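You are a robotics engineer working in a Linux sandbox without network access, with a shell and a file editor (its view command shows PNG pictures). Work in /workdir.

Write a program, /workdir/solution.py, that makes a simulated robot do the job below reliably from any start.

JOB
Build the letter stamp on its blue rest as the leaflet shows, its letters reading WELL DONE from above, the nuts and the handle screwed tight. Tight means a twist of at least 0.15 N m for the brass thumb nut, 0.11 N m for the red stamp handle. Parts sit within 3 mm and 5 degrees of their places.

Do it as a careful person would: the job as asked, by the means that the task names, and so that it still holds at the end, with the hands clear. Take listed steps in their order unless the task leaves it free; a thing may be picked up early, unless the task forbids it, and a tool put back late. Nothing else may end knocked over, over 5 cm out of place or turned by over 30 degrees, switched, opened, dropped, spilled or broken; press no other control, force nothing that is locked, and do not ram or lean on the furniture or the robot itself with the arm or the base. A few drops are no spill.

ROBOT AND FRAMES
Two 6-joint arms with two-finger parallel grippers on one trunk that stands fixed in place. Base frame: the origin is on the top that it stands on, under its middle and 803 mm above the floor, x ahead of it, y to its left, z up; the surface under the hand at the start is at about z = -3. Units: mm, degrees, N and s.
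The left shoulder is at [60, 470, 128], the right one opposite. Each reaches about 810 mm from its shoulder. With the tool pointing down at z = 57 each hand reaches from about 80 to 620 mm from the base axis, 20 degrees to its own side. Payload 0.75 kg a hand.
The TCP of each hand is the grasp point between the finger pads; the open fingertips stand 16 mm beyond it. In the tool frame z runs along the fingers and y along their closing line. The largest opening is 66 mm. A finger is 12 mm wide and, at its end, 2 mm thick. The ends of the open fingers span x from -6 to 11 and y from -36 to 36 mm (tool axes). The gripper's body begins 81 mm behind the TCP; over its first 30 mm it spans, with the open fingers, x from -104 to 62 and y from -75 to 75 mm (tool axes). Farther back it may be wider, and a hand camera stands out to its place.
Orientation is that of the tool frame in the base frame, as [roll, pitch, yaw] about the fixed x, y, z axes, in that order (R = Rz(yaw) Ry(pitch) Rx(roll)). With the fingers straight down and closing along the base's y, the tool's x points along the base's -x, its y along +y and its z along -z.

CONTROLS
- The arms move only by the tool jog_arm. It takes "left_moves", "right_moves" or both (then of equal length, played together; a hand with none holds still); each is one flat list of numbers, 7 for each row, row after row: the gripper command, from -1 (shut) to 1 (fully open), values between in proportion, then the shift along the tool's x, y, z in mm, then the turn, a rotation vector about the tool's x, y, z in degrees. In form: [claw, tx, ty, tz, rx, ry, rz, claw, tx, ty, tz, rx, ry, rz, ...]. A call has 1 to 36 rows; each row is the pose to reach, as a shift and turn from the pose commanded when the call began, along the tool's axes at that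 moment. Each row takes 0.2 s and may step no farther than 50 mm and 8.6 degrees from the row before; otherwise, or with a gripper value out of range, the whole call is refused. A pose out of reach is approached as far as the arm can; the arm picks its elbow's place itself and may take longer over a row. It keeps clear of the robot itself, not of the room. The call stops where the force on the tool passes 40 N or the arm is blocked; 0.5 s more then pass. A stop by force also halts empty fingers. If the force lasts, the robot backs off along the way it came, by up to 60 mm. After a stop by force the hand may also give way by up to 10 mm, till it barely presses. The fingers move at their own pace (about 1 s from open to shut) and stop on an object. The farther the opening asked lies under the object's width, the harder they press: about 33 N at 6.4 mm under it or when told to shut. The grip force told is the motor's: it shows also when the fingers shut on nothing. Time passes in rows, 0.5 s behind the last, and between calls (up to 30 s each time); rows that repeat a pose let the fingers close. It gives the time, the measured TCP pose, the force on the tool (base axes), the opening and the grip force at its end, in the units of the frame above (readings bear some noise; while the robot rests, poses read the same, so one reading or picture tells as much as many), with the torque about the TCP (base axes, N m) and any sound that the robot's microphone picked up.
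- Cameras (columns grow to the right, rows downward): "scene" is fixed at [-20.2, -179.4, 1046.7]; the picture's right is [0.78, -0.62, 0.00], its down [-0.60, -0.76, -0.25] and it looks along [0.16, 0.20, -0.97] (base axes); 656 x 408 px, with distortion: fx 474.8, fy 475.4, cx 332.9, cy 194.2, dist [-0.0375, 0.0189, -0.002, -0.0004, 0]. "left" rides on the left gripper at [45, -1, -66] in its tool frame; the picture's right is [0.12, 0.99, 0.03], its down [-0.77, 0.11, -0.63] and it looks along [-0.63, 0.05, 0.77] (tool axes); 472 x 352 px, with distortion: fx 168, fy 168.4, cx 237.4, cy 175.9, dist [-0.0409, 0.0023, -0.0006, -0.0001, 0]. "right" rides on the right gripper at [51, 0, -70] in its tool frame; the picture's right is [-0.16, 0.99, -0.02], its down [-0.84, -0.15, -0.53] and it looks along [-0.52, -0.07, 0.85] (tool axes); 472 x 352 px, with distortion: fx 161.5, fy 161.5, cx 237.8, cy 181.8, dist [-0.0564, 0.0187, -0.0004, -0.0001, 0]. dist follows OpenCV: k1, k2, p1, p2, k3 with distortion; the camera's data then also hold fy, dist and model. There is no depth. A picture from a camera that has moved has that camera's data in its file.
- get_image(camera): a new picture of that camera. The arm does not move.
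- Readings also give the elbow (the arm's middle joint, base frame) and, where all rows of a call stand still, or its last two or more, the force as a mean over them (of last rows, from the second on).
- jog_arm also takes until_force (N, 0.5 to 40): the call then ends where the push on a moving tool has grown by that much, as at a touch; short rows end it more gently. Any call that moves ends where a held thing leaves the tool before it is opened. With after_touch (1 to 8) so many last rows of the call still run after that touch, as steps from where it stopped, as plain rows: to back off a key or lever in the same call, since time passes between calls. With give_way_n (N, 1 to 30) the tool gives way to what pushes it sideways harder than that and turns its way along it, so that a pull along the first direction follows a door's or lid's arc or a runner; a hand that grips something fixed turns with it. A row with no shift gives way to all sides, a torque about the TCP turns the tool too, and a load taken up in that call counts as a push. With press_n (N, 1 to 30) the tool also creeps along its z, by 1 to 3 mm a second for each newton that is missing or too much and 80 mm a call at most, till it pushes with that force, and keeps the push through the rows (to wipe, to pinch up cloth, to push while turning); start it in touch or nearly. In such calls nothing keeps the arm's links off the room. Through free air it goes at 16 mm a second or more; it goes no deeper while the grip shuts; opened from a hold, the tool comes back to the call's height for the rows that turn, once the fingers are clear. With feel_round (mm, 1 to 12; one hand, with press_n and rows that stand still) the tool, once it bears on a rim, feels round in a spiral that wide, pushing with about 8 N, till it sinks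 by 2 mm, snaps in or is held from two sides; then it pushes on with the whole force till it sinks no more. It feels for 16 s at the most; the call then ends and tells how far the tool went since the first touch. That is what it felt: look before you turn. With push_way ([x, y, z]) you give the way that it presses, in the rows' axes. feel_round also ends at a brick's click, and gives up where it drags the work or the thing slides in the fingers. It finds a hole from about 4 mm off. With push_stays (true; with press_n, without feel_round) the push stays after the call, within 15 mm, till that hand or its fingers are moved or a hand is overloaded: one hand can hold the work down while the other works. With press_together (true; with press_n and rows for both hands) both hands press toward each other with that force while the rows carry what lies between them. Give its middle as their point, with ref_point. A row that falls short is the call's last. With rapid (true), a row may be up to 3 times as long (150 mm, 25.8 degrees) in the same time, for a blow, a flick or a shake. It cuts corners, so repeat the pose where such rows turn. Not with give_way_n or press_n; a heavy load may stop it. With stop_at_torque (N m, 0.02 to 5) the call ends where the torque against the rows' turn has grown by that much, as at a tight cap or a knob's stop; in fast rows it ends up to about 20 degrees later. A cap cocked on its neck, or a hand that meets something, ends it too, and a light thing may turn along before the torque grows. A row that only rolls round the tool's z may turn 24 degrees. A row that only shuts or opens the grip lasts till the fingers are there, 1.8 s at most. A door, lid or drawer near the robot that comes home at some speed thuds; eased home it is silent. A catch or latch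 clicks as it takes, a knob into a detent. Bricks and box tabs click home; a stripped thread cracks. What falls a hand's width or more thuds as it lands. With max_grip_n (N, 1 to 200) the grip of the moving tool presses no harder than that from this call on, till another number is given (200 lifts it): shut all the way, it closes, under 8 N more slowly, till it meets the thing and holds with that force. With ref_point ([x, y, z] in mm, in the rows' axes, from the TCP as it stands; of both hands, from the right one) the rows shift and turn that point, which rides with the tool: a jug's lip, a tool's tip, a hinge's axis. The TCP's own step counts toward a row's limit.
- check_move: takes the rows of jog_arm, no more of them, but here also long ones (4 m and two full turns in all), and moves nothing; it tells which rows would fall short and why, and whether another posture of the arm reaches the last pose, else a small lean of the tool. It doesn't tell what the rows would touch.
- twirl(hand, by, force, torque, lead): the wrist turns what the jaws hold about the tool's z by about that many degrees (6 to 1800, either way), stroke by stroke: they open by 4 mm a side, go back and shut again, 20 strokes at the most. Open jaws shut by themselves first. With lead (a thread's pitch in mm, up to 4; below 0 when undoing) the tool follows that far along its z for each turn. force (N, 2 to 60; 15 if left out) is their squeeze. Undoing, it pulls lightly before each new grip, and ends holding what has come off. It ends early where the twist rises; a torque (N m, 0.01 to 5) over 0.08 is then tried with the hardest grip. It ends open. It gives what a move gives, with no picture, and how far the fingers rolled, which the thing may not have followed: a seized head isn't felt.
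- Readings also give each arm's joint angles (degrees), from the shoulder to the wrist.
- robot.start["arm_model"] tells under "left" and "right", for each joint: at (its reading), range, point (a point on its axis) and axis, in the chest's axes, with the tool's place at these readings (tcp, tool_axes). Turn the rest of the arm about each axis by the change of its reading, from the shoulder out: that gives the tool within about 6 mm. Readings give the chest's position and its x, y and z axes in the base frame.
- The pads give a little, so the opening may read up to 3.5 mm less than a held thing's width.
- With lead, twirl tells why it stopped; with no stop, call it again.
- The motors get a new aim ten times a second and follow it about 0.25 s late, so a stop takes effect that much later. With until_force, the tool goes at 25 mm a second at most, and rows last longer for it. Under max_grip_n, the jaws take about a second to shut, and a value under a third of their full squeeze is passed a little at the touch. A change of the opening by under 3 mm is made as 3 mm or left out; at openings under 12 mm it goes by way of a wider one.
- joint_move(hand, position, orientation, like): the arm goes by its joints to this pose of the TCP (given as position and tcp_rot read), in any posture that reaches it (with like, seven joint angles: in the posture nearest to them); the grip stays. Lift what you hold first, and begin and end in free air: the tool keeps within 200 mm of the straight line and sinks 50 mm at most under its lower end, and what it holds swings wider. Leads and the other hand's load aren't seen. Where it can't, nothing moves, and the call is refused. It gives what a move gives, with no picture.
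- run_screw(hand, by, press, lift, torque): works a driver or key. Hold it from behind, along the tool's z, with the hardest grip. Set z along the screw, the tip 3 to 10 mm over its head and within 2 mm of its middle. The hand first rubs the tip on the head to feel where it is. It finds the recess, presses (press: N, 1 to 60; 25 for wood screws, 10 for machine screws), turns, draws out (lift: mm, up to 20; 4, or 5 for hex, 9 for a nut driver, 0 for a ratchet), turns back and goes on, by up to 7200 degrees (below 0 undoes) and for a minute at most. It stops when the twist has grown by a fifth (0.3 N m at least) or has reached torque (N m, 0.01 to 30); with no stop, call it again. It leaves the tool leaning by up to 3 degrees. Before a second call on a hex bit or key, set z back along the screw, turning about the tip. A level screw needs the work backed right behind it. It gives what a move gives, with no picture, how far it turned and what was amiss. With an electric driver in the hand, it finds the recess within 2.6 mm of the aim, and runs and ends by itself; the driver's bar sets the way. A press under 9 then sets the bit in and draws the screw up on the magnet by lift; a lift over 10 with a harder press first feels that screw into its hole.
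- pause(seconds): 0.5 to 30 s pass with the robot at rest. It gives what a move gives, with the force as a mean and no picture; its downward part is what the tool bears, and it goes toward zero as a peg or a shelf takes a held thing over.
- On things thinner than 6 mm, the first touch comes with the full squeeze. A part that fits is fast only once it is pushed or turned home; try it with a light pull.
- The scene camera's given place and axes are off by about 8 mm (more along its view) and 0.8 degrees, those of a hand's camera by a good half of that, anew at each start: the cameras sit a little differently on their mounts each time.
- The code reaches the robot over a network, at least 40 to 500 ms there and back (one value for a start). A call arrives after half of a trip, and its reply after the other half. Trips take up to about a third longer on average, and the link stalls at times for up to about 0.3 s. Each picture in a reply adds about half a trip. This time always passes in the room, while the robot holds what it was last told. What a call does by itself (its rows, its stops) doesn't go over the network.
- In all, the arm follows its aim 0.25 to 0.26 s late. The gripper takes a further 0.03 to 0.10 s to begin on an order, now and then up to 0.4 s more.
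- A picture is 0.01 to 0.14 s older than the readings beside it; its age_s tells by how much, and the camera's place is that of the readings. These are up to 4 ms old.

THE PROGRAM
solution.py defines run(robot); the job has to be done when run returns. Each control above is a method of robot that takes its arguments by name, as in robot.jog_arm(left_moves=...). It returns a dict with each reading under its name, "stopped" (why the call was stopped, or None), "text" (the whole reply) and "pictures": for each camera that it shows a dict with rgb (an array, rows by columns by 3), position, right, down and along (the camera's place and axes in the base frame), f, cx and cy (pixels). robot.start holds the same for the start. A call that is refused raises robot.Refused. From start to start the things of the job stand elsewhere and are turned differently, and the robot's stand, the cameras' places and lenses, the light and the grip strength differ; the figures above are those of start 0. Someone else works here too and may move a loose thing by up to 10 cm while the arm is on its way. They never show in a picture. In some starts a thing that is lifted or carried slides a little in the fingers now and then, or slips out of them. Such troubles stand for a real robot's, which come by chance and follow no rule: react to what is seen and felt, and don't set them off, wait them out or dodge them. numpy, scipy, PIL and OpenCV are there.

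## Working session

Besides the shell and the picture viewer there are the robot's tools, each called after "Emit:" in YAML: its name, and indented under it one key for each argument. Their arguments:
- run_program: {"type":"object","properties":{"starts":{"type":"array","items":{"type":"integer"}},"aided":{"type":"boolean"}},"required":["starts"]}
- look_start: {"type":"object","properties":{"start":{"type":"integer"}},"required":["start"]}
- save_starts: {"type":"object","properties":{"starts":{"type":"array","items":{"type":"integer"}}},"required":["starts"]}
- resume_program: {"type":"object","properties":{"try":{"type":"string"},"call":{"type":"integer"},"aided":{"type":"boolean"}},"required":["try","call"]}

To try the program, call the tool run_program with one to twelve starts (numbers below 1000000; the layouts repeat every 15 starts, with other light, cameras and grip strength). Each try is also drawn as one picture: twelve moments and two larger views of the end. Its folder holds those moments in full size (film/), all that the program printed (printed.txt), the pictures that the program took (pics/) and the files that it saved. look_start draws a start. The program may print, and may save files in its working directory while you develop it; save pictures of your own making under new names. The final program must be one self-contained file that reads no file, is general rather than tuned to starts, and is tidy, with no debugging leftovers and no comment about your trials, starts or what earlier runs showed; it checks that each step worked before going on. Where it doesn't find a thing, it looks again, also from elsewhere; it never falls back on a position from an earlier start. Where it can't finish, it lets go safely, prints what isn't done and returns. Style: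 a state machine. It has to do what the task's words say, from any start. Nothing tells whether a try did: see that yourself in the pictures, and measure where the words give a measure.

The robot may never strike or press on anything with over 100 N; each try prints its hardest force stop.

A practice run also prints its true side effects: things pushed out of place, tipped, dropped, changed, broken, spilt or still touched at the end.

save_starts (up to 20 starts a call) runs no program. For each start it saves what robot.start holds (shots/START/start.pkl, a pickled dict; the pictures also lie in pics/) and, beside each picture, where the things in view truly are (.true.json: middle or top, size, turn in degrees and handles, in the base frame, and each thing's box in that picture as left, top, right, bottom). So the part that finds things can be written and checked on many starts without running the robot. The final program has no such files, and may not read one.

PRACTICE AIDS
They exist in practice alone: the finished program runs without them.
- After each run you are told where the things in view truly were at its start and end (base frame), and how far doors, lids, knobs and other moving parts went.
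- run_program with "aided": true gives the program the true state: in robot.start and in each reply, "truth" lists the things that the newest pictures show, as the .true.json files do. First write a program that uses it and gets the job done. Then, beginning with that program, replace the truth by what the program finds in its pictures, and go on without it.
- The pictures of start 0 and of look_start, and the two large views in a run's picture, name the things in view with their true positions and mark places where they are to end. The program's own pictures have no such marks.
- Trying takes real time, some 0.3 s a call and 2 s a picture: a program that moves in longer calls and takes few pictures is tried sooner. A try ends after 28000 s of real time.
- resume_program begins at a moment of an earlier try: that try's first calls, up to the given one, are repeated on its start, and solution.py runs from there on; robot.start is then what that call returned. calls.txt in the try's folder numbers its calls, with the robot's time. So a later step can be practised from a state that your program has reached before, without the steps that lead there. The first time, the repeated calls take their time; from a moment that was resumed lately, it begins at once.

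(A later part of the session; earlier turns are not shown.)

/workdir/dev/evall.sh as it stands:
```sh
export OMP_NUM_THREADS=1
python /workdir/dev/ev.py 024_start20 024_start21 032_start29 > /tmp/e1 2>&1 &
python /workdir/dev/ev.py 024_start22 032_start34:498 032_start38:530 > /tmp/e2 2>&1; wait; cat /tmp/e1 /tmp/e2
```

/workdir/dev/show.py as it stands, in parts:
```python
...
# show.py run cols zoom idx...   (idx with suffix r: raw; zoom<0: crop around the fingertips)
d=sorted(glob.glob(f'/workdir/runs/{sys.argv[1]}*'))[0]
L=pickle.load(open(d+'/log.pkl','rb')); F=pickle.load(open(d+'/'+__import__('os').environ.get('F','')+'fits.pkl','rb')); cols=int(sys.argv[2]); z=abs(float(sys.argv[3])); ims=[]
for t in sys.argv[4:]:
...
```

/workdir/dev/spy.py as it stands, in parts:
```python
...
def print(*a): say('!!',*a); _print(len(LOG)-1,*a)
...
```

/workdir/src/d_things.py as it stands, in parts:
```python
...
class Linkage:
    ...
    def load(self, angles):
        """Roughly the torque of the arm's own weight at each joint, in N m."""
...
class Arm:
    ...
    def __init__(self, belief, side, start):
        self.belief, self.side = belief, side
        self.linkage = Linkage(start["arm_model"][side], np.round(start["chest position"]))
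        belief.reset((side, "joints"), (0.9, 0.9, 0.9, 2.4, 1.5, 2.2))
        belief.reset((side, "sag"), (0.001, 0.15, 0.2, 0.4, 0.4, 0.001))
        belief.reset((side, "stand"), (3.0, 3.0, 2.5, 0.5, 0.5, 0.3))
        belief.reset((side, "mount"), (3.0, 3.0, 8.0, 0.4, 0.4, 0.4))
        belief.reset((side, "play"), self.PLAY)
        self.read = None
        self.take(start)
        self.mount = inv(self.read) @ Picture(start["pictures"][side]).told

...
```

```bash
cd /workdir && for r in 023_start14 024_start20 024_start21 024_start22 032_start34 032_start38; do echo $r; awk '/^  go/{g=$4" "$5" "$6} /^(SEAT|SCREW)/{s=$1" "$2} /^  twist/{ if ($3>200) print s, g, $0}' runs/$r/say.txt | cut -c1-150 | head -14; done
```

```text
023_start14
SEAT nut (128 24 67)   twist 378 325 j7 167.6 M 0.04 lag 0.1 w 21.6 F (1 5 2) (0.1 -1.3 26.7)
SCREW nut (127 24 64)   twist 389 325 j7 167.5 M 0.03 lag 0.2 w 21.8 F (1 5 -1) (-0.1 -4.1 23.1)
SCREW nut (127 24 62)   twist 398 325 j7 167.4 M 0.03 lag 0.2 w 21.8 F (1 5 2) (-0.2 -3.5 21.4)
SCREW nut (127 23 62)   twist 407 326 j7 167.9 M 0.01 lag -0.2 w 21.1 F (2 6 0) (0.7 -3.1 20.0)
SCREW nut (127 23 60)   twist 416 325 j7 167.6 M 0.02 lag 0.1 w 21.1 F (2 5 1) (0.4 -2.6 20.5)
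SCREW nut (127 24 60)   twist 425 325 j7 167.3 M 0.03 lag 0.2 w 21.1 F (0 2 1) (0.3 -3.4 19.6)
SCREW nut (127 24 59)   twist 434 326 j7 167.4 M 0.04 lag 0.2 w 21.1 F (1 7 2) (0.2 -2.6 19.1)
SCREW nut (128 24 58)   twist 442 326 j7 -30.8 M -0.08 lag -0.1 w 21.1 F (1 2 1) (-0.6 3.4 19.8)
SEAT nut (133 -98 64)   twist 545 327 j7 167.8 M 0.02 lag 0.1 w 20.9 F (-0 2 -1) (-0.2 -1.8 23.3)
SCREW nut (132 -100 65)   twist 556 326 j7 167.6 M 0.02 lag 0.1 w 21.1 F (1 0 2) (-1.8 -4.5 24.6)
SCREW nut (133 -100 63)   twist 565 325 j7 168.0 M 0.03 lag -0.1 w 21.1 F (0 2 2) (0.1 -2.9 22.3)
SCREW nut (132 -100 62)   twist 574 325 j7 167.6 M 0.05 lag 0.2 w 21.1 F (0 -1 4) (-0.6 -4.1 21.7)
SCREW nut (131 -100 61)   twist 583 325 j7 167.2 M 0.05 lag 0.5 w 21.1 F (1 2 2) (-0.2 -3.5 20.7)
SCREW nut (133 -100 61)   twist 592 325 j7 166.9 M 0.14 lag 0.8 w 21.1 F (0 1 3) (-0.8 -3.6 19.8)
024_start20
SEAT nut (167 -0 71)   twist 399 321 j7 167.5 M 0.01 lag 0.3 w 22.1 F (1 5 1) (-0.2 -0.9 26.4)
SCREW nut (165 -0 68)   twist 410 321 j7 167.7 M 0.01 lag 0.0 w 22.3 F (1 4 3) (-0.5 -2.4 23.5)
SCREW nut (166 0 68)   twist 420 321 j7 167.8 M 0.06 lag -0.1 w 22.3 F (2 6 1) (-0.3 -2.9 22.5)
SCREW nut (166 -1 67)   twist 429 321 j7 167.5 M 0.02 lag 0.2 w 22.5 F (2 3 1) (0.2 -3.6 21.9)
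SCREW nut (166 -1 67)   twist 437 321 j7 167.5 M 0.06 lag 0.3 w 22.3 F (1 5 1) (0.1 -3.7 20.7)
SCREW nut (166 -1 65)   twist 446 321 j7 167.6 M 0.05 lag 0.1 w 22.5 F (2 4 2) (-0.2 -2.4 20.0)
SCREW nut (166 -1 63)   twist 455 321 j7 167.5 M 0.04 lag 0.2 w 22.3 F (0 5 1) (-0.5 -1.7 18.4)
SCREW nut (165 -2 62)   twist 464 321 j7 167.4 M 0.02 lag 0.2 w 22.3 F (1 5 0) (-0.1 -4.3 17.7)
SCREW nut (165 -2 63)   twist 474 321 j7 46.4 M 0.02 lag -0.0 w 22.6 F (0 1 0) (2.8 1.3 18.5)
SEAT nut (146 -120 71)   twist 511 322 j7 167.5 M 0.04 lag 0.2 w 22.1 F (2 3 3) (0.4 -1.0 26.7)
SCREW nut (145 -119 68)   twist 522 323 j7 167.6 M 0.03 lag -0.0 w 22.3 F (0 0 4) (-0.3 -3.3 22.6)
SCREW nut (144 -120 67)   twist 530 322 j7 167.6 M 0.04 lag 0.1 w 22.3 F (1 1 4) (0.1 -2.9 22.4)
SCREW nut (145 -120 67)   twist 538 323 j7 167.3 M 0.08 lag 0.3 w 22.5 F (0 0 2) (0.3 -2.4 22.6)
SCREW nut (144 -121 66)   twist 546 322 j7 167.3 M 0.03 lag 0.2 w 22.5 F (2 2 4) (0.1 -4.0 21.2)
024_start21
SEAT nut (196 26 64)   twist 308 333 j7 167.4 M 0.02 lag 0.4 w 20.6 F (2 6 -0) (-1.1 -2.3 24.5)
SCREW nut (194 25 60)   twist 318 325 j7 167.3 M 0.01 lag 0.5 w 21.0 F (2 5 1) (-0.3 -3.7 24.1)
SCREW nut (195 26 60)   twist 326 325 j7 167.7 M 0.03 lag 0.2 w 21.0 F (2 4 -0) (0.6 -3.4 21.3)
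SCREW nut (195 27 59)   twist 334 326 j7 167.3 M 0.06 lag 0.7 w 21.0 F (1 4 2) (0.0 -2.6 21.9)
SCREW nut (195 26 58)   twist 342 326 j7 167.7 M 0.00 lag 0.1 w 21.0 F (2 4 -0) (0.1 -3.9 19.7)
SCREW nut (195 26 57)   twist 350 325 j7 167.3 M 0.04 lag 0.6 w 21.0 F (1 2 -2) (-0.9 -3.5 20.1)
SCREW nut (194 27 57)   twist 357 325 j7 -82.5 M -0.08 lag 0.0 w 21.0 F (-0 2 2) (-1.2 -0.6 20.1)
SEAT nut (166 -83 63)   twist 391 325 j7 167.6 M 0.03 lag -0.0 w 21.2 F (0 1 2) (-0.3 -4.1 24.7)
SCREW nut (167 -82 62)   twist 402 326 j7 167.2 M 0.06 lag 0.3 w 21.0 F (2 5 -0) (0.3 -2.0 22.0)
SCREW nut (167 -83 61)   twist 411 326 j7 167.7 M 0.02 lag 0.0 w 21.0 F (1 2 2) (0.2 -3.2 22.0)
SCREW nut (166 -83 60)   twist 420 326 j7 167.3 M 0.08 lag 0.3 w 21.0 F (2 4 1) (-1.0 -3.7 21.2)
SCREW nut (166 -84 59)   twist 428 325 j7 167.0 M 0.16 lag 0.9 w 21.0 F (0 -1 3) (0.3 -3.8 19.9)
SCREW nut (165 -84 58)   twist 435 325 j7 -137.7 M -0.08 lag 0.0 w 21.0 F (-0 -1 3) (-1.9 -2.1 20.4)
SEAT handle (180 -28 81)   twist 497 326 j7 167.6 M 0.03 lag 0.1 w 29.2 F (0 1 0) (0.8 -5.1 43.0)
024_start22
SEAT nut (201 69 63)   twist 384 318 j7 167.6 M 0.04 lag 0.3 w 21.3 F (-0 0 -1) (0.1 -4.3 24.6)
SCREW nut (202 69 63)   twist 397 322 j7 167.3 M 0.02 lag 0.6 w 20.7 F (2 4 -0) (1.1 -1.8 24.3)
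SCREW nut (203 70 61)   twist 406 323 j7 167.4 M 0.05 lag 0.5 w 20.7 F (1 3 -1) (-0.0 -2.7 23.4)
SCREW nut (203 70 60)   twist 414 322 j7 167.3 M 0.06 lag 0.6 w 20.7 F (2 8 2) (0.2 -2.6 21.8)
SCREW nut (203 69 59)   twist 423 323 j7 167.5 M 0.05 lag 0.4 w 20.7 F (2 10 0) (-0.3 -2.9 20.9)
SCREW nut (203 70 58)   twist 431 322 j7 167.3 M 0.05 lag 0.7 w 20.7 F (2 5 -1) (-0.4 -2.3 19.9)
SCREW nut (203 70 57)   twist 439 322 j7 -89.5 M -0.14 lag 0.1 w 20.7 F (-1 -0 4) (-0.5 1.4 20.4)
SEAT nut (183 -39 60)   twist 490 325 j7 167.6 M 0.05 lag 0.4 w 20.4 F (1 4 0) (0.6 -2.4 21.1)
SCREW nut (184 -39 61)   twist 500 323 j7 167.5 M -0.02 lag 0.5 w 20.7 F (1 3 2) (-0.4 -1.7 21.7)
SCREW nut (184 -38 61)   twist 509 323 j7 167.4 M 0.03 lag 0.5 w 20.7 F (2 6 1) (-0.1 -0.9 22.2)
SCREW nut (185 -39 59)   twist 517 323 j7 167.2 M 0.09 lag 0.8 w 20.7 F (2 5 2) (-0.6 -2.6 21.1)
SCREW nut (184 -39 58)   twist 525 323 j7 167.6 M 0.04 lag 0.3 w 21.0 F (0 2 0) (-0.4 -2.1 18.8)
SCREW nut (183 -39 58)   twist 533 323 j7 -146.2 M -0.05 lag 0.1 w 21.0 F (0 -1 1) (-2.1 -1.9 20.8)
SEAT handle (193 16 79)   twist 613 322 j7 167.4 M 0.04 lag 0.5 w 29.1 F (0 2 -1) (1.0 -3.5 41.9)
032_start34
SEAT nut (206 53 62)   twist 379 312 j7 167.5 M 0.04 lag 0.5 w 20.6 F (-1 1 4) (-1.2 -3.9 25.3)
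SCREW nut (206 53 60)   twist 393 322 j7 167.6 M 0.00 lag 0.4 w 21.3 F (2 5 3) (-0.2 -3.4 22.6)
SCREW nut (205 53 59)   twist 404 322 j7 167.4 M -0.01 lag 0.6 w 21.3 F (2 6 2) (-0.0 -3.4 21.8)
SCREW nut (206 54 58)   twist 413 322 j7 167.7 M 0.06 lag 0.4 w 21.3 F (2 8 1) (-0.1 -2.7 21.4)
SCREW nut (206 54 59)   twist 421 323 j7 167.5 M 0.03 lag 0.5 w 21.3 F (1 6 2) (-0.2 -3.5 21.8)
SCREW nut (206 52 57)   twist 430 323 j7 167.5 M 0.11 lag 0.5 w 21.3 F (0 2 -0) (0.1 -4.2 19.8)
SCREW nut (206 53 57)   twist 439 322 j7 167.5 M 0.00 lag 0.5 w 21.3 F (1 1 0) (0.2 -4.5 19.3)
SCREW nut (205 53 54)   twist 451 322 j7 167.5 M 0.03 lag 0.5 w 21.3 F (2 7 1) (-0.2 -4.4 17.1)
SCREW nut (206 54 55)   twist 460 322 j7 110.7 M -0.11 lag 0.1 w 21.3 F (-1 0 0) (1.3 -2.6 18.2)
SEAT nut (185 -58 62)   twist 496 319 j7 167.6 M 0.03 lag 0.1 w 21.0 F (-0 4 3) (1.3 -1.7 26.5)
032_start38
SEAT nut (167 67 64)   twist 339 320 j7 167.5 M 0.00 lag 0.2 w 21.1 F (0 1 -1) (-0.2 -3.7 25.8)
SEAT nut (167 68 64)   twist 351 320 j7 167.7 M 0.02 lag 0.1 w 21.1 F (1 1 -0) (-0.3 -4.4 25.7)
SCREW nut (166 67 62)   twist 362 322 j7 167.7 M 0.02 lag 0.0 w 21.6 F (-0 -2 -3) (-0.3 -3.9 23.2)
SCREW nut (166 67 62)   twist 370 322 j7 167.7 M 0.07 lag 0.2 w 20.7 F (2 9 0) (0.5 -2.5 20.7)
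SCREW nut (167 67 61)   twist 379 322 j7 167.4 M -0.02 lag 0.4 w 20.7 F (2 4 -1) (0.1 -3.0 21.5)
SCREW nut (167 67 59)   twist 389 322 j7 167.3 M 0.06 lag 0.4 w 20.7 F (2 5 2) (0.5 -3.4 18.9)
SCREW nut (168 68 60)   twist 399 322 j7 167.6 M 0.06 lag 0.2 w 20.7 F (0 -2 -1) (0.0 -3.9 19.3)
SCREW nut (168 68 57)   twist 408 322 j7 167.7 M 0.07 lag 0.1 w 20.7 F (1 8 2) (-0.1 -2.7 18.5)
SCREW nut (168 68 58)   twist 417 322 j7 167.4 M 0.02 lag 0.5 w 20.7 F (-0 -2 -3) (-0.6 -3.8 17.9)
SCREW nut (167 68 57)   twist 426 322 j7 155.4 M 0.02 lag -0.0 w 20.9 F (-0 -3 -0) (-0.1 -1.8 16.7)
SEAT nut (205 -37 64)   twist 461 326 j7 167.6 M 0.00 lag 0.3 w 21.0 F (-0 1 2) (-0.8 -3.7 24.6)
```

```bash
cd /workdir && cat > /tmp/a.py <<'EOF'
import pickle,numpy as np
for r,ids in (('032_start29',(336,338,339,342,343,344,369,371,372,374,375,401,403)),('023_start14',(375,376,377,378))):
    L=pickle.load(open('/workdir/runs/%s/log.pkl'%r,'rb'))
    for i in ids:
        n,k,q=L[i]
        if n=='jog_arm': print(r,i,len(k['right_moves'])//7,q['clock'],q['right_position'],q['right_tcp_rot'],q['right_joint angles'],q['right_ft_force'])
    if r[2]=='2': print(L[403][2]['text'][:600]); print(np.reshape(L[403][1]['right_moves'],(-1,7))[:14].round(1))
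EOF
python /tmp/a.py
```

```text
032_start29 336 7 632.1 [133.4, 34.0, 67.6] [-177.6, 0.6, 57.3] [80.8, 34.1, 0.0, 70.5, 2.5, 74.9, -157.2] [1.4, 2.3, 11.3]
032_start29 338 22 638.1 [139.9, 39.3, 65.4] [177.8, -0.1, -105.5] [80.2, 35.8, 0.0, 68.0, 2.3, 76.2, 5.1] [-1.8, -6.3, 0.1]
032_start29 339 23 643.4 [140.3, 33.2, 64.7] [-178.0, -1.0, 91.7] [80.1, 34.2, 0.0, 70.9, 2.3, 74.3, 167.6] [3.0, 7.7, -0.8]
032_start29 342 2 646.3 [138.4, 33.1, 64.8] [-177.9, -0.8, 91.6] [80.3, 34.2, 0.0, 70.9, 2.3, 74.4, 168.0] [0.4, -0.1, -0.1]
032_start29 343 8 648.7 [138.5, 32.4, 66.3] [177.8, 0.0, -105.5] [80.3, 34.2, 0.0, 70.7, 2.3, 74.9, 5.1] [-0.5, -3.8, -0.2]
032_start29 344 8 651.0 [139.0, 34.2, 66.1] [-177.8, 0.2, 58.2] [80.3, 34.2, 0.0, 70.6, 2.2, 74.4, -158.5] [1.6, 5.0, 0.0]
032_start29 369 7 706.9 [132.6, 33.8, 68.9] [-172.2, 9.3, 54.3] [77.6, 38.4, 0.0, 63.6, 10.9, 83.6, -157.9] [0.3, 0.4, 12.6]
032_start29 371 22 712.5 [136.0, 39.5, 66.6] [169.9, -6.4, -108.6] [77.4, 39.8, 0.0, 61.5, 10.8, 84.2, 4.9] [-1.3, -5.2, -0.2]
032_start29 372 23 717.8 [137.9, 31.7, 68.1] [-168.3, 3.1, 87.7] [76.9, 37.9, 0.0, 64.5, 11.0, 82.9, 167.6] [2.3, 2.9, 2.0]
032_start29 374 11 721.2 [139.0, 36.9, 68.3] [169.9, -6.7, -109.4] [76.9, 39.4, 0.0, 61.9, 10.9, 84.4, 5.3] [-1.0, -6.8, -0.3]
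032_start29 375 12 724.2 [136.3, 32.3, 68.9] [-172.3, 9.1, 53.2] [77.2, 37.9, 0.0, 64.3, 10.8, 83.0, -157.2] [0.3, 5.9, -0.1]
032_start29 401 7 778.7 [132.8, 34.3, 68.7] [-172.7, 10.2, 54.5] [77.6, 39.3, 0.0, 61.9, 10.8, 85.3, -157.8] [1.3, 1.1, 13.4]
032_start29 403 22 782.4 [130.3, 37.1, 66.9] [171.8, 9.5, -21.3] [78.0, 40.2, 0.0, 60.8, 10.6, 85.8, -82.8] [-0.3, 1.2, 0.2]
clock: 782.4
left_position: [286.3, 312.5, 134.1]
left_tcp_rot: [176.4, 2.9, 171.3]
left_ft_force: [0.4, 0.4, 0.0]
left_moment: [0.04, 0.05, 0.01]
left_width: 66.0
left_grasp_force: 0.1
left_joint angles: [38.1, -13.1, 0.0, 122.7, -4.8, 69.7, 31.1]
left_elbow: [52.0, 475.9, 434.0]
right_position: [130.3, 37.1, 66.9]
right_tcp_rot: [171.8, 9.5, -21.3]
right_ft_force: [-0.3, 1.2, 0.2]
right_moment: [-0.02, 0.01, -0.03]
right_width: 20.8
right_grasp_force: 32.6
right_joint angles: [78.0, 40.2, 0.0, 60.8, 10.6, 85.8, -82.8]
right_elbow: [109.9, -236.0, 319.0]
right joints allow a turn about the to
[[-1.00e+00 -7.00e-01 -1.50e+00 -2.40e+00  1.00e-01  0.00e+00  7.70e+00]
 [-1.00e+00 -7.00e-01 -1.90e+00 -1.60e+00  1.00e-01 -0.00e+00  1.51e+01]
 [-1.00e+00 -6.00e-01 -2.30e+00 -9.00e-01  1.00e-01 -0.00e+00  2.25e+01]
 [-1.00e+00 -4.00e-01 -2.60e+00 -1.00e-01  1.00e-01 -0.00e+00  2.99e+01]
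 [-1.00e+00  1.70e+00 -4.70e+00 -4.80e+00  5.00e-01  4.00e-01  3.72e+01]
 [-1.00e+00  1.90e+00 -5.00e+00 -4.80e+00  5.00e-01  4.00e-01  4.46e+01]
 [-1.00e+00  2.20e+00 -5.30e+00 -4.80e+00  5.00e-01  4.00e-01  5.20e+01]
 [-1.00e+00  2.50e+00 -5.50e+00 -4.80e+00  5.00e-01  3.00e-01  5.94e+01]
 [-1.00e+00  2.80e+00 -5.70e+00 -4.80e+00  6.00e-01  3.00e-01  6.68e+01]
 [-1.00e+00  3.20e+00 -5.80e+00 -4.70e+00  6.00e-01  3.00e-01  7.42e+01]
 [-1.00e+00  3.60e+00 -5.90e+00 -4.70e+00  6.00e-01  2.00e-01  8.16e+01]
 [-1.00e+00  4.00e+00 -5.90e+00 -4.70e+00  6.00e-01  2.00e-01  8.90e+01]
 [-1.00e+00  4.30e+00 -5.90e+00 -4.70e+00  7.00e-01  2.00e-01  9.64e+01]
 [-1.00e+00  5.60e+00 -4.10e+00 -5.00e+00  7.00e-01  1.00e-01  1.04e+02]]
023_start14 375 8 766.3 [129.9, 26.4, 67.1] [-178.1, 1.2, 57.5] [81.1, 33.0, 0.0, 72.6, 2.3, 74.7, -157.0] [-1.3, -1.4, 6.3]
023_start14 377 26 773.0 [132.1, 31.9, 66.5] [177.9, -0.6, -108.1] [81.0, 34.2, 0.0, 70.6, 2.3, 75.5, 8.5] [-1.3, -5.7, 3.2]
023_start14 378 26 779.1 [131.5, 25.8, 66.1] [-177.8, -0.6, 92.6] [80.9, 32.7, 0.0, 73.3, 2.3, 73.9, 167.6] [1.3, 4.6, 1.8]
```

```bash
cd /workdir && cat > /tmp/a.py <<'EOF'
import pickle,numpy as np,sys
L=pickle.load(open('/workdir/runs/%s/log.pkl'%sys.argv[1],'rb'))
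for i in range(int(sys.argv[2]),int(sys.argv[3])):
    n,k,q=L[i]
    if n=='get_image': print(i,*['%s %s %s'%(t['name'].split()[-1],np.round(t['centre'],1).tolist(),round(t['yaw'])) for t in q['truth'] if 'yaw' in t and any(x in t['name'] for x in('rest','frame','plate','nut'))and t['centre'][1]>-150])
EOF
cp /tmp/a.py dev/tt.py; python /tmp/a.py 032_start29 320 400; python dev/show.py 032_start29 4 -2 337r 340r 345r 352r 357r 359r 364r 370r
```

```text
323 rest [136.0, -23.0, 6.0] -88 frame [136.0, -22.0, 29.0] 92 plate [136.0, -22.0, 39.0] 92 nut [134.0, 34.0, 88.0] 40
325 rest [136.0, -23.0, 6.0] -88 frame [136.0, -22.0, 29.0] 92 plate [136.0, -22.0, 39.0] 92 nut [135.0, 36.0, 59.0] 42
330 rest [136.0, -23.0, 6.0] -88 frame [136.0, -22.0, 29.0] 92 plate [136.0, -22.0, 39.0] 92 nut [135.0, 37.0, 53.0] 41
332 rest [136.0, -23.0, 6.0] -88 frame [136.0, -22.0, 29.0] 92 plate [136.0, -22.0, 39.0] 92 nut [134.0, 35.0, 60.0] 41
337 rest [136.0, -23.0, 6.0] -88 frame [136.0, -22.0, 29.0] 92 plate [136.0, -22.0, 39.0] 92 nut [136.0, 37.0, 53.0] 40
340 rest [136.0, -23.0, 6.0] -88 frame [135.0, -22.0, 29.0] 92 plate [134.0, -22.0, 39.0] 92 nut [142.0, 37.0, 50.0] 74
345 rest [136.0, -23.0, 6.0] -88 frame [135.0, -22.0, 29.0] 92 plate [134.0, -22.0, 39.0] 92 nut [143.0, 38.0, 47.0] 74
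350 rest [136.0, -23.0, 6.0] -88 frame [135.0, -22.0, 29.0] 92 plate [134.0, -22.0, 39.0] 92 nut [143.0, 38.0, 47.0] 74
352 rest [136.0, -23.0, 6.0] -88 frame [135.0, -22.0, 29.0] 92 plate [134.0, -22.0, 39.0] 92 nut [143.0, 38.0, 47.0] 74
354 rest [136.0, -23.0, 6.0] -88 frame [135.0, -22.0, 29.0] 92 plate [134.0, -22.0, 39.0] 92 nut [143.0, 38.0, 47.0] 74
355 rest [136.0, -23.0, 6.0] -88 frame [135.0, -22.0, 29.0] 92 plate [134.0, -22.0, 39.0] 92 nut [143.0, 38.0, 47.0] 74
357 rest [136.0, -23.0, 6.0] -88 frame [135.0, -22.0, 29.0] 92 plate [134.0, -22.0, 39.0] 92 nut [143.0, 38.0, 47.0] 74
359 rest [136.0, -23.0, 6.0] -88 frame [135.0, -22.0, 29.0] 92 plate [134.0, -22.0, 39.0] 92 nut [143.0, 38.0, 47.0] 74
364 rest [136.0, -23.0, 6.0] -88 frame [135.0, -22.0, 29.0] 92 plate [134.0, -22.0, 39.0] 92 nut [133.0, 37.0, 86.0] -85
366 rest [136.0, -23.0, 6.0] -88 frame [135.0, -22.0, 29.0] 92 plate [134.0, -22.0, 39.0] 92 nut [135.0, 38.0, 60.0] -88
370 rest [136.0, -23.0, 6.0] -88 frame [135.0, -22.0, 29.0] 92 plate [134.0, -22.0, 39.0] 92 nut [135.0, 38.0, 54.0] -89
373 rest [136.0, -23.0, 6.0] -88 frame [135.0, -22.0, 29.0] 92 plate [134.0, -21.0, 39.0] 92 nut [137.0, 37.0, 54.0] -56
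377 rest [136.0, -23.0, 6.0] -88 frame [135.0, -22.0, 29.0] 92 plate [135.0, -21.0, 39.0] 92 nut [135.0, 37.0, 62.0] -89
380 rest [136.0, -23.0, 6.0] -88 frame [135.0, -22.0, 29.0] 92 plate [134.0, -21.0, 39.0] 92 nut [135.0, 39.0, 54.0] -89
383 rest [136.0, -23.0, 6.0] -88 frame [135.0, -22.0, 29.0] 92 plate [134.0, -22.0, 39.0] 92 nut [139.0, 38.0, 54.0] -56
387 rest [136.0, -23.0, 6.0] -88 frame [135.0, -22.0, 29.0] 92 plate [134.0, -22.0, 39.0] 92 nut [135.0, 38.0, 62.0] -89
390 rest [136.0, -23.0, 6.0] -88 frame [135.0, -22.0, 29.0] 92 plate [134.0, -22.0, 39.0] 92 nut [134.0, 38.0, 54.0] -89
393 rest [136.0, -23.0, 6.0] -88 frame [135.0, -22.0, 29.0] 92 plate [134.0, -22.0, 39.0] 92 nut [137.0, 37.0, 54.0] -55
397 rest [136.0, -23.0, 6.0] -88 frame [135.0, -22.0, 29.0] 92 plate [134.0, -23.0, 39.0] 92 nut [136.0, 38.0, 60.0] -89
```

View /workdir/v/a.png

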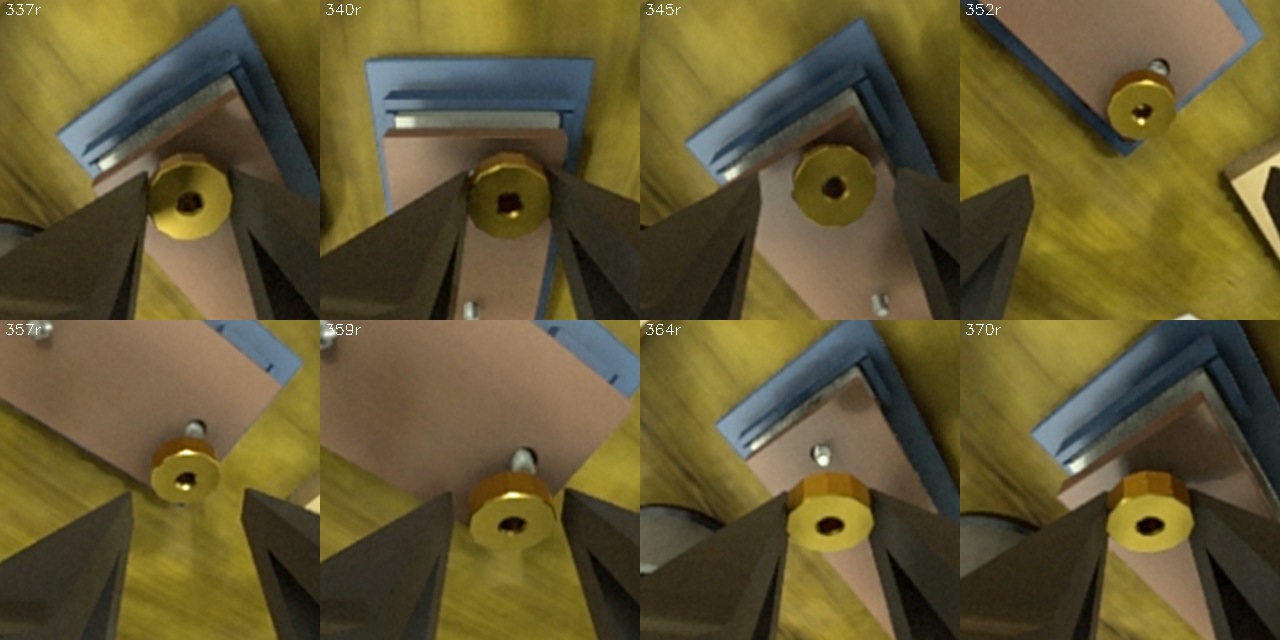

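```bash
cd /workdir && head -12 runs/032_start34/printed.txt | cut -c1-250; awk '/SEAT nut/{n++} n==2' runs/032_start34/say.txt | head -24 | cut -c1-220; python dev/tt.py 032_start34 484 505; python - <<'EOF'
import pickle
L=pickle.load(open('/workdir/runs/032_start34/log.pkl','rb'))
for i in range(496,502):
    if L[i][0]=='jog_arm': print(i,L[i][2]['stopped'],L[i][2]['right_width'],L[i][2]['right_grasp_force'],L[i][2]['right_joint angles'],L[i][2]['right_position'])
EOF
```

```text
66 frame: the rest is no longer where it stood
94 frame: it did not stay in its place
382 nut: row 1 steps farther than a row can; nothing moved
440 nut: row 1 steps farther than a row can; nothing moved
499 nut: stopped in row 7 (right hand): the held thing left the tool; the commanded pose is now the measured one
591 nut: it does not go into its place
594 nut: stopped in row 12 (right hand): the force on the tool passed its limit at 48 N (the readings are from after the stop); the commanded pose is now the measured one
682 nut: it does not go into its place
685 nut: stopped in row 9 (right hand): the force on the tool passed its limit at 46 N (the readings are from after the stop); the commanded pose is now the measured one
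689 nut: the rest is no longer where it stood
701 nut: stopped in row 10 (right hand): the force on the tool passed its limit at 49 N (the readings are from after the stop); the commanded pose is now the measured one
705 nut: the rest is no longer where it stood
SEAT nut t=944 s=0.985
  go 489 r (184 -59 70) err (0.2 -0.2 0.5) 0.4 F (-0 0 2) j7 -151
 look 490 nu:46/0.69/1.5 re:71/0.47/1.8 re:71/0.47/0.5 fr:32/0.83/1.2 pl:85/0.69/1.2 hand (-4.2 0.1 -19.2) 0.1 off (-0.1 -0.1 14.7)
  go 491 r (183 -59 66) err (-0.9 0.2 0.3) 0.2 F (-0 0 2) j7 -151
  go 492 r (184 -59 65) err (0.3 -0.3 -0.5) 0.1 F (-1 -1 -0) j7 -152
  go 493 r (185 -58 62) err (0.6 1.4 3.4) 0.5 F (0 -2 12) j7 -151
 look 494 nu:44/0.68/1.9 re:71/0.41/1.0 re:79/0.38/1.8 fr:31/0.82/0.3 pl:84/0.66/1.2 MISSING ['rest'] hand (-4.3 0.1 -19.2) 0.1 off (-1.7 0.4 7.0)
  twist 496 319 j7 167.6 M 0.03 lag 0.1 w 21.0 F (-0 4 3) (1.3 -1.7 26.5)
 look 497 nu:46/0.60/1.5m0.6 nu:46/0.60/0.9m0.6 re:86/0.63/2.1 pl:67/0.66/2.1 hand (-4.3 0.0 -18.9) 0.2 off (-3.5 1.5 7.0)
   # 499 {'stopped': 'stopped in row 7 (right hand): the held thing left the tool; the commanded pose '}
!! nut: stopped in row 7 (right hand): the held thing left the tool; the commanded pose is now the measured one
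RECOVER nut t=968 s=0.986
  claw 500 37 37.1 0.0
  go 501 r (179 -49 106) err (1.9 -1.2 -1.9) 0.3 F (-0 1 -2) j7 -78
SNAP 501
FIND nut
  go 502 r (191 -38 129) err (1.7 -0.4 -1.3) 0.2 F (-0 -0 1) j7 25
 look 503 | guess 0.52@191,-59 0.14@202,-65 0.13@179,-159
  go 504 r (200 -48 96) err (-0.9 -0.5 0.9) 0.4 F (0 -0 3) j7 24
 look 505 | guess 0.51@191,-57 0.17@202,-65 0.11@203,-58 nu:41/0.59/2.7
  go 506 r (186 -46 96) err (-0.2 -0.0 0.6) 0.1 F (1 4 -0) j7 -29
 look 507 off (3.5 4.7 4.8)
 look 508 nu:47/0.72/1.5 off (4.1 4.5 7.2)
FOUND nut (190.1 -60.9 43.1) 1 tilt 0
484 rest [202.0, -3.0, 1.0] -100 frame [202.0, -3.0, 24.0] 79 plate [201.0, -2.0, 35.0] -100 nut [213.0, 53.0, 41.0] 105
488 rest [202.0, -3.0, 1.0] -100 frame [202.0, -3.0, 24.0] 79 plate [201.0, -2.0, 35.0] -100 nut [192.0, -58.0, 85.0] -99 nut [213.0, 53.0, 41.0] 105
490 rest [202.0, -3.0, 1.0] -100 frame [202.0, -3.0, 24.0] 79 plate [201.0, -2.0, 35.0] -100 nut [192.0, -58.0, 56.0] -100 nut [213.0, 53.0, 41.0] 105
494 rest [202.0, -3.0, 1.0] -100 frame [202.0, -3.0, 24.0] 79 plate [202.0, -2.0, 35.0] -100 nut [193.0, -56.0, 49.0] -99 nut [213.0, 53.0, 41.0] 105
497 rest [202.0, -3.0, 1.0] -100 frame [202.0, -3.0, 24.0] 79 plate [202.0, -2.0, 35.0] -100 nut [194.0, -55.0, 49.0] -58 nut [213.0, 54.0, 41.0] 105
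503 rest [202.0, -5.0, 1.0] -98 frame [202.0, -5.0, 24.0] 82 plate [202.0, -4.0, 35.0] -97 nut [195.0, -62.0, 48.0] 84 nut [210.0, 51.0, 41.0] 108
496 None 21.0 33.0 [73.5, 20.6, 0.0, 94.4, -3.5, 63.8, 167.6] [194.7, -53.7, 61.3]
498 None 21.7 32.7 [73.5, 21.8, 0.0, 92.6, -3.3, 64.7, 9.4] [195.6, -48.1, 60.7]
499 stopped in row 7 (right hand): the held thing left the tool; the commanded pose is now the measured one 0.0 25.2 [75.4, 21.0, 0.0, 93.0, -3.3, 64.2, -77.4] [181.9, -43.7, 64.8]
500 None 37.1 0.0 [75.1, 21.0, 0.0, 93.0, -3.0, 64.1, -78.0] [183.3, -43.3, 65.1]
501 None 37.1 0.1 [74.7, 18.4, 0.0, 88.9, -2.9, 71.1, -78.3] [185.8, -44.9, 105.2]
```

```bash
cd /workdir && bash dev/evall.sh; awk '$1>325' runs/032_start38/ev.txt | cut -c1-230
```

```text
20 re 0.74/1.9/0 fr 0.82/1.8/0 pl 0.74/1.4/0 le 0.78/1.7/0 nu 0.70/2.1/0 | fr 0.7/0.9 le 0.7/1.2 nu 1.6/2.3 onrest 1.0/3.0 pl 0.9/1.7 s=1.038
21 re 0.74/1.9/0 fr 0.85/1.3/0 pl 0.72/2.2/1 le 0.81/1.7/0 nu 0.69/2.3/0 ha 0.67/2.0/0 | fr 0.2/0.5 ha 1.0/1.2 le 0.6/1.3 nu 1.7/2.9 onrest 0.8/2.1 pl 0.7/0.9 s=0.972
29 re 0.74/2.0/1 fr 0.82/1.8/0 pl 0.80/1.4/0 le 0.79/1.6/0 nu 0.69/2.0/0 | fr 1.2/1.4 le 0.5/1.1 nu 0.7/1.3 onrest 0.8/3.0 pl 0.6/1.0 s=0.982
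22 re 0.74/1.8/0 fr 0.77/1.8/0 pl 0.73/2.1/0 le 0.74/1.9/0 nu 0.71/2.3/0 ha 0.63/2.2/0 | fr 0.8/1.0 ha 0.9/1.8 le 0.7/1.1 nu 0.8/1.6 onrest 0.7/2.0 pl 0.7/1.0 s=0.963
34 re 0.58/2.4/13 fr 0.82/1.6/0 pl 0.64/1.8/1 le 0.77/1.7/0 nu 0.71/1.8/0 | fr 2.8/5.9 le 0.7/1.3 nu 1.0/2.1 onrest 0.6/2.0 pl 1.1/1.7 s=0.986
38 re 0.65/1.7/0 fr 0.80/1.5/0 pl 0.58/2.1/2 le 0.78/1.7/0 nu 0.69/2.1/5 | fr 0.4/0.7 le 0.8/1.5 nu 1.8/4.3 onrest 1.0/4.2 pl 0.7/1.1 s=0.958
327 close_on<gra nu:63/0.66/1.8 s=0.958
332 watch<carry nu:49/0.80/2.2 re:288/0.61/2.1 re:284/0.61/0.7 pl:105/0.59/1.8 pl:106/0.59/1.9 st:27/0.56/1.9 off [ 1.3 -1.6 43.5] true [ 0.7 -0.4] fr 0.6 s=0.959
334 watch<touch nu:46/0.74/1.3 re:259/0.55/1.3 re:256/0.54/1.1 pl:54/0.52/1.0 pl:56/0.46/3.0 off [-0.5 -0.4 13.6] true [-0.2 -0.1] fr 0.6 s=0.959
337 watch<height nu:47/0.76/2.1 re:246/0.52/1.9 re:244/0.51/1.3 pl:40/0.53/5.1 pl:41/0.53/3.2 off [ 1.6 -3.9  6.5] true [ 0.1 -0.1] fr 3.8 s=0.959
340 watch<height nu:52/0.56/2.6 nu:49/0.58/2.0 re:187/0.55/2.6 re:188/0.55/2.9 pl:96/0.62/3.5 pl:97/0.63/2.4 off [ 2.9 -0.1  5.8] true [0.1 0.9] fr 2.2 s=0.959
344 watch<touch nu:49/0.72/2.4 re:238/0.50/1.8 re:232/0.49/1.4 pl:71/0.33/1.0 pl:48/0.51/2.3 off [ 1.5 -3.6 10.3] true [-0.2 -0.1] fr 3.3 s=0.959
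349 watch<height nu:50/0.77/2.0 re:266/0.53/1.8 re:248/0.55/1.3 pl:43/0.49/2.2 pl:43/0.49/3.1 off [ 1.5 -4.1  6.7] true [-0.2 -0.1] fr 3.8 s=0.959
352 watch<height nu:53/0.52/2.9 nu:53/0.51/2.1 re:188/0.50/2.2 re:189/0.51/2.8 pl:95/0.59/3.9 pl:95/0.58/2.2 off [ 2.8 -0.3  5.8] true [-1.2  0.3] fr 2.9 s=0.959
358 regrip<screw re:269/0.51/1.3 re:266/0.51/1.0 pl:49/0.44/4.1 pl:47/0.45/2.9 nu:59/0.71/3.1 MISSING plate off [ 0.2 -0.1  5.7] true [-1.2  0.3] fr 0.4 s=0.959
367 regrip<screw re:237/0.58/1.2 re:242/0.57/1.3 pl:47/0.49/3.8 pl:48/0.45/2.7 nu:57/0.75/6.0 nu:53/0.75/6.0 MISSING nut off [-0.  -0.   4.4] true [0.1 0.9] fr 4.0 s=0.959
375 regrip<screw re:236/0.53/1.3 re:225/0.53/1.1 pl:50/0.47/1.9 pl:54/0.45/3.5 nu:53/0.33/3.9 nu:53/0.73/6.4 MISSING nut off [0.  0.  3.5] true [-0.2 -0.1] fr 4.0 s=0.959
384 regrip<screw re:213/0.56/1.0 re:217/0.55/1.3 pl:47/0.48/1.6 pl:47/0.48/3.1 nu:56/0.34/3.5 nu:59/0.36/3.9 MISSING nut off [0.  0.  2.6] true [-1.2  0.3] fr 4.0 s=0.959
394 regrip<screw re:221/0.53/1.3 re:221/0.51/1.2 pl:56/0.46/2.3 pl:58/0.44/3.6 nu:64/0.31/2.5 nu:63/0.31/2.4 MISSING nut off [-0.   0.   1.7] true [0.1 0.9] fr 4.2 s=0.959
404 regrip<screw re:220/0.57/1.6 re:217/0.57/1.5 pl:60/0.46/1.9 pl:66/0.50/4.2 nu:64/0.33/3.2 nu:64/0.32/3.1 MISSING nut off [0.  0.  0.8] true [0.1 0.9] fr 4.0 s=0.959
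413 regrip<screw re:214/0.56/1.2 re:218/0.55/1.2 pl:57/0.43/1.3 pl:61/0.47/3.5 nu:57/0.75/3.8 nu:56/0.74/3.8 MISSING plate off [ 0.1 -0.2  1. ] true [0.1 0.9] fr 1.1 s=0.959
422 regrip<screw re:240/0.51/1.3 re:222/0.51/1.0 pl:70/0.51/3.7 pl:75/0.54/3.4 nu:64/0.67/5.7 nu:56/0.68/5.6 off [ 0.4 -0.6  1.5] true [-0.9  0.2] fr 2.7 s=0.959
430 regrip<tight re:185/0.55/0.8 re:177/0.55/0.7 pl:77/0.58/1.2 pl:86/0.61/3.3 nu:56/0.67/3.3 off [ 0.1 -0.4  1.1] true [-1.2 -0.7] fr 2.4 s=0.959
444 release<new re:259/0.47/0.8 re:281/0.47/0.6 pl:126/0.52/6.4 pl:125/0.52/3.8 nu:58/0.79/1.6 st:13/0.50/1.6 off [0.  0.  0.5] true [ 0.1 -0.1] fr 0.7 s=0.959
447 close_on<gra nu:60/0.71/1.8 s=0.959
449 close_on<gra nu:62/0.60/2.6 nu:64/0.63/2.5 s=0.959
454 watch<carry nu:52/0.79/3.0 re:203/0.54/2.2 re:204/0.50/0.6 pl:108/0.54/2.1 pl:105/0.55/2.3 st:13/0.40/1.6 off [ 0.   2.2 44.5] true [0.2 1. ] fr 0.7 s=0.959
456 watch<touch nu:49/0.73/1.3 re:213/0.54/1.0 re:214/0.48/0.8 pl:167/0.57/3.6 pl:164/0.56/2.7 off [ 0.3  0.5 15.5] true [ 0.5 -1.2] fr 0.6 s=0.958
459 watch<height nu:48/0.73/1.7 re:216/0.52/1.0 re:189/0.50/0.5 pl:172/0.64/2.0 off [0.3 1.1 7. ] true [-0.1 -0.9] fr 0.3 s=0.958
462 watch<height nu:48/0.53/3.1 nu:49/0.54/0.6 re:101/0.52/1.0 re:100/0.48/0.4 pl:136/0.75/3.6 pl:95/0.64/2.0 off [-0.   0.7  6.4] true [ 1.2 -0.3] fr 1.1 s=0.958
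466 watch<touch nu:51/0.74/1.6 re:211/0.49/1.2 re:212/0.40/1.2 pl:166/0.58/3.0 pl:166/0.57/3.7 off [ 0.3 -0.1 13.9] true [-0.1 -0.9] fr 0.3 s=0.958
469 watch<height nu:51/0.74/1.5 re:213/0.48/1.7 re:213/0.47/0.6 pl:171/0.59/2.2 pl:170/0.58/3.4 off [ 2.5 -2.9  8. ] true [ 2.1 -3.8] fr 0.4 s=0.958
471 watch<touch nu:52/0.78/1.5 re:215/0.52/1.5 re:208/0.49/0.5 pl:173/0.58/2.1 pl:150/0.59/3.0 off [ 3.8 -4.1 14.1] true [ 3.6 -5.4] fr 0.4 s=0.958
475 watch<height nu:52/0.70/1.4 re:213/0.48/0.8 re:212/0.45/0.5 pl:168/0.59/1.1 pl:167/0.58/2.6 off [ 1.6 -2.6  8. ] true [ 1.1 -3.4] fr 0.4 s=0.958
477 watch<touch nu:52/0.80/1.5 re:215/0.50/0.7 re:214/0.47/0.7 pl:169/0.60/1.3 pl:146/0.59/2.8 off [ 3.2 -3.8 13.9] true [ 2.7 -5.1] fr 0.4 s=0.958
482 watch<height nu:52/0.76/1.6 re:205/0.51/0.9 re:205/0.49/0.5 pl:171/0.62/1.6 off [ 3.4 -2.1  8. ] true [ 3.3 -3.2] fr 0.5 s=0.958
484 watch<touch nu:52/0.71/1.0 re:212/0.51/1.7 re:212/0.49/0.3 pl:175/0.61/1.4 pl:163/0.61/3.1 off [ 1.1 -2.2 15.7] true [ 1.1 -3.4] fr 0.4 s=0.958
487 watch<height nu:52/0.73/1.4 re:213/0.53/1.4 re:212/0.48/0.4 pl:169/0.61/1.5 pl:169/0.59/3.0 off [ 0.3 -2.3  8.1] true [ 0.2 -3.1] fr 0.4 s=0.958
489 watch<touch nu:52/0.77/2.0 re:215/0.50/1.8 re:214/0.47/1.4 pl:170/0.58/1.7 pl:138/0.56/2.0 off [ 2.4 -3.9 14.5] true [ 1.7 -4.7] fr 0.4 s=0.958
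492 watch<height nu:52/0.76/1.5 re:212/0.47/0.8 re:213/0.42/0.9 pl:170/0.58/1.6 pl:169/0.58/3.0 off [ 1.9 -3.   8.3] true [ 2.7 -5.1] fr 1.0 s=0.958
494 watch<touch nu:52/0.72/0.8 re:207/0.51/1.3 re:205/0.44/0.6 pl:172/0.61/2.0 pl:171/0.59/3.1 off [ 1.9 -1.6 13.7] true [ 2.4 -2.8] fr 0.9 s=0.958
498 watch<height nu:52/0.67/1.1 re:211/0.49/1.1 re:210/0.43/0.8 pl:169/0.60/1.0 pl:171/0.59/2.6 off [ 0.7 -1.6  8.4] true [ 1.1 -3.4] fr 1.0 s=0.958
500 watch<touch nu:52/0.76/1.5 re:215/0.51/1.1 re:213/0.47/0.4 pl:174/0.58/2.1 pl:141/0.55/2.9 off [ 1.9 -3.9 14.1] true [ 2.3 -6. ] fr 0.9 s=0.958
505 watch<height nu:52/0.72/1.7 re:212/0.49/1.3 re:213/0.46/0.8 pl:169/0.59/2.0 pl:168/0.58/3.3 off [ 0.6 -3.5  8.3] true [ 0.4 -5.3] fr 0.8 s=0.958
507 watch<touch nu:52/0.74/1.4 re:205/0.52/2.0 re:207/0.45/1.0 pl:175/0.61/1.9 pl:163/0.60/3.3 off [ 2.3 -2.2 15.2] true [ 3.  -4.1] fr 0.8 s=0.958
510 watch<height nu:52/0.70/0.9 re:205/0.48/0.5 re:204/0.46/1.2 pl:169/0.62/1.3 pl:169/0.60/2.9 off [ 2.9 -1.6  8.3] true [ 3.3 -3.2] fr 0.8 s=0.958
512 watch<touch nu:52/0.74/0.8 re:213/0.51/1.8 re:212/0.47/0.9 pl:173/0.58/1.5 pl:167/0.58/3.3 off [ 1.9 -3.1 12.2] true [ 1.7 -4.7] fr 0.8 s=0.958
517 watch<height nu:52/0.73/1.8 re:213/0.50/0.6 re:211/0.48/0.7 pl:170/0.58/0.5 pl:171/0.57/2.3 off [-0.2 -1.6  8.3] true [ 0.2 -3.1] fr 0.9 s=0.958
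519 watch<touch nu:52/0.76/1.5 re:215/0.45/0.4 re:214/0.43/0.7 pl:167/0.60/1.7 pl:136/0.58/2.9 off [ 2.5 -4.  14.4] true [ 2.7 -5.1] fr 0.8 s=0.958
523 watch<height nu:52/0.72/1.3 re:213/0.47/0.5 re:213/0.46/0.6 pl:171/0.60/1.7 pl:171/0.58/3.5 off [ 1.8 -3.2  8.4] true [ 1.7 -4.7] fr 0.8 s=0.958
525 watch<touch nu:52/0.75/1.4 re:200/0.48/1.7 re:200/0.43/1.2 pl:173/0.57/1.9 pl:173/0.57/3.1 off [ 3.3 -1.2 13.7] true [ 3.7 -2.2] fr 0.8 s=0.958
530 watch<height nu:52/0.69/1.3 re:210/0.49/0.9 re:205/0.46/0.5 pl:171/0.58/1.8 pl:171/0.57/3.4 off [ 1.1 -1.2  8.2] true [ 1.5 -2.5] fr 0.8 s=0.958
```

```bash
cd /workdir && cat > dev/show2.py <<'EOF'
import sys,pickle,cv2,glob,numpy as np,os
# show2.py run cols zoom x0 y0 x1 y1 idx...
d=sorted(glob.glob(f'/workdir/runs/{sys.argv[1]}*'))[0]
L=pickle.load(open(d+'/log.pkl','rb')); F=pickle.load(open(d+'/'+os.environ.get('F','')+'fits.pkl','rb')); cols=int(sys.argv[2]); z=float(sys.argv[3]); x0,y0,x1,y1=map(int,sys.argv[4:8]); ims=[]
for t in sys.argv[8:]:
    i=int(t.rstrip('r')); n,k,r=L[i]; p=r['pictures'][k['camera']]; a=cv2.imdecode(p['rgb'],1)[y0:y1,x0:x1,::-1].astype(float)
    im=cv2.resize((255*np.clip(a/np.percentile(a,99.5),0,1)**.8).astype(np.uint8),None,fx=z,fy=z,interpolation=cv2.INTER_CUBIC)
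    if t[-1]!='r':
        for _,nm,P,W in {f[1]:f for f in F if f[0]==i}.values():
            good={'re':(255,255,0),'pl':(0,255,0),'nu':(255,255,255)}.get(nm[:2],(0,255,255)); bad={'re':(255,0,0),'pl':(0,0,255)}.get(nm[:2],(255,0,255))
            for u,w in zip(P.astype(float)-(x0,y0),W): cv2.circle(im,tuple(int(x) for x in np.rint((u+.5)*z-.5)),1,good if w>.3 else bad,-1)
    cv2.putText(im,t,(4,14),0,.5,(255,255,255),1); ims.append(im)
while len(ims)%cols: ims.append(np.zeros_like(ims[0]))
cv2.imwrite('/workdir/v/a.png',np.vstack([np.hstack(ims[i:i+cols]) for i in range(0,len(ims),cols)]))
EOF
F=ev python dev/show2.py 032_start38 2 3 120 40 340 240 337r 337 340r 340
```

```text
(no output)
```

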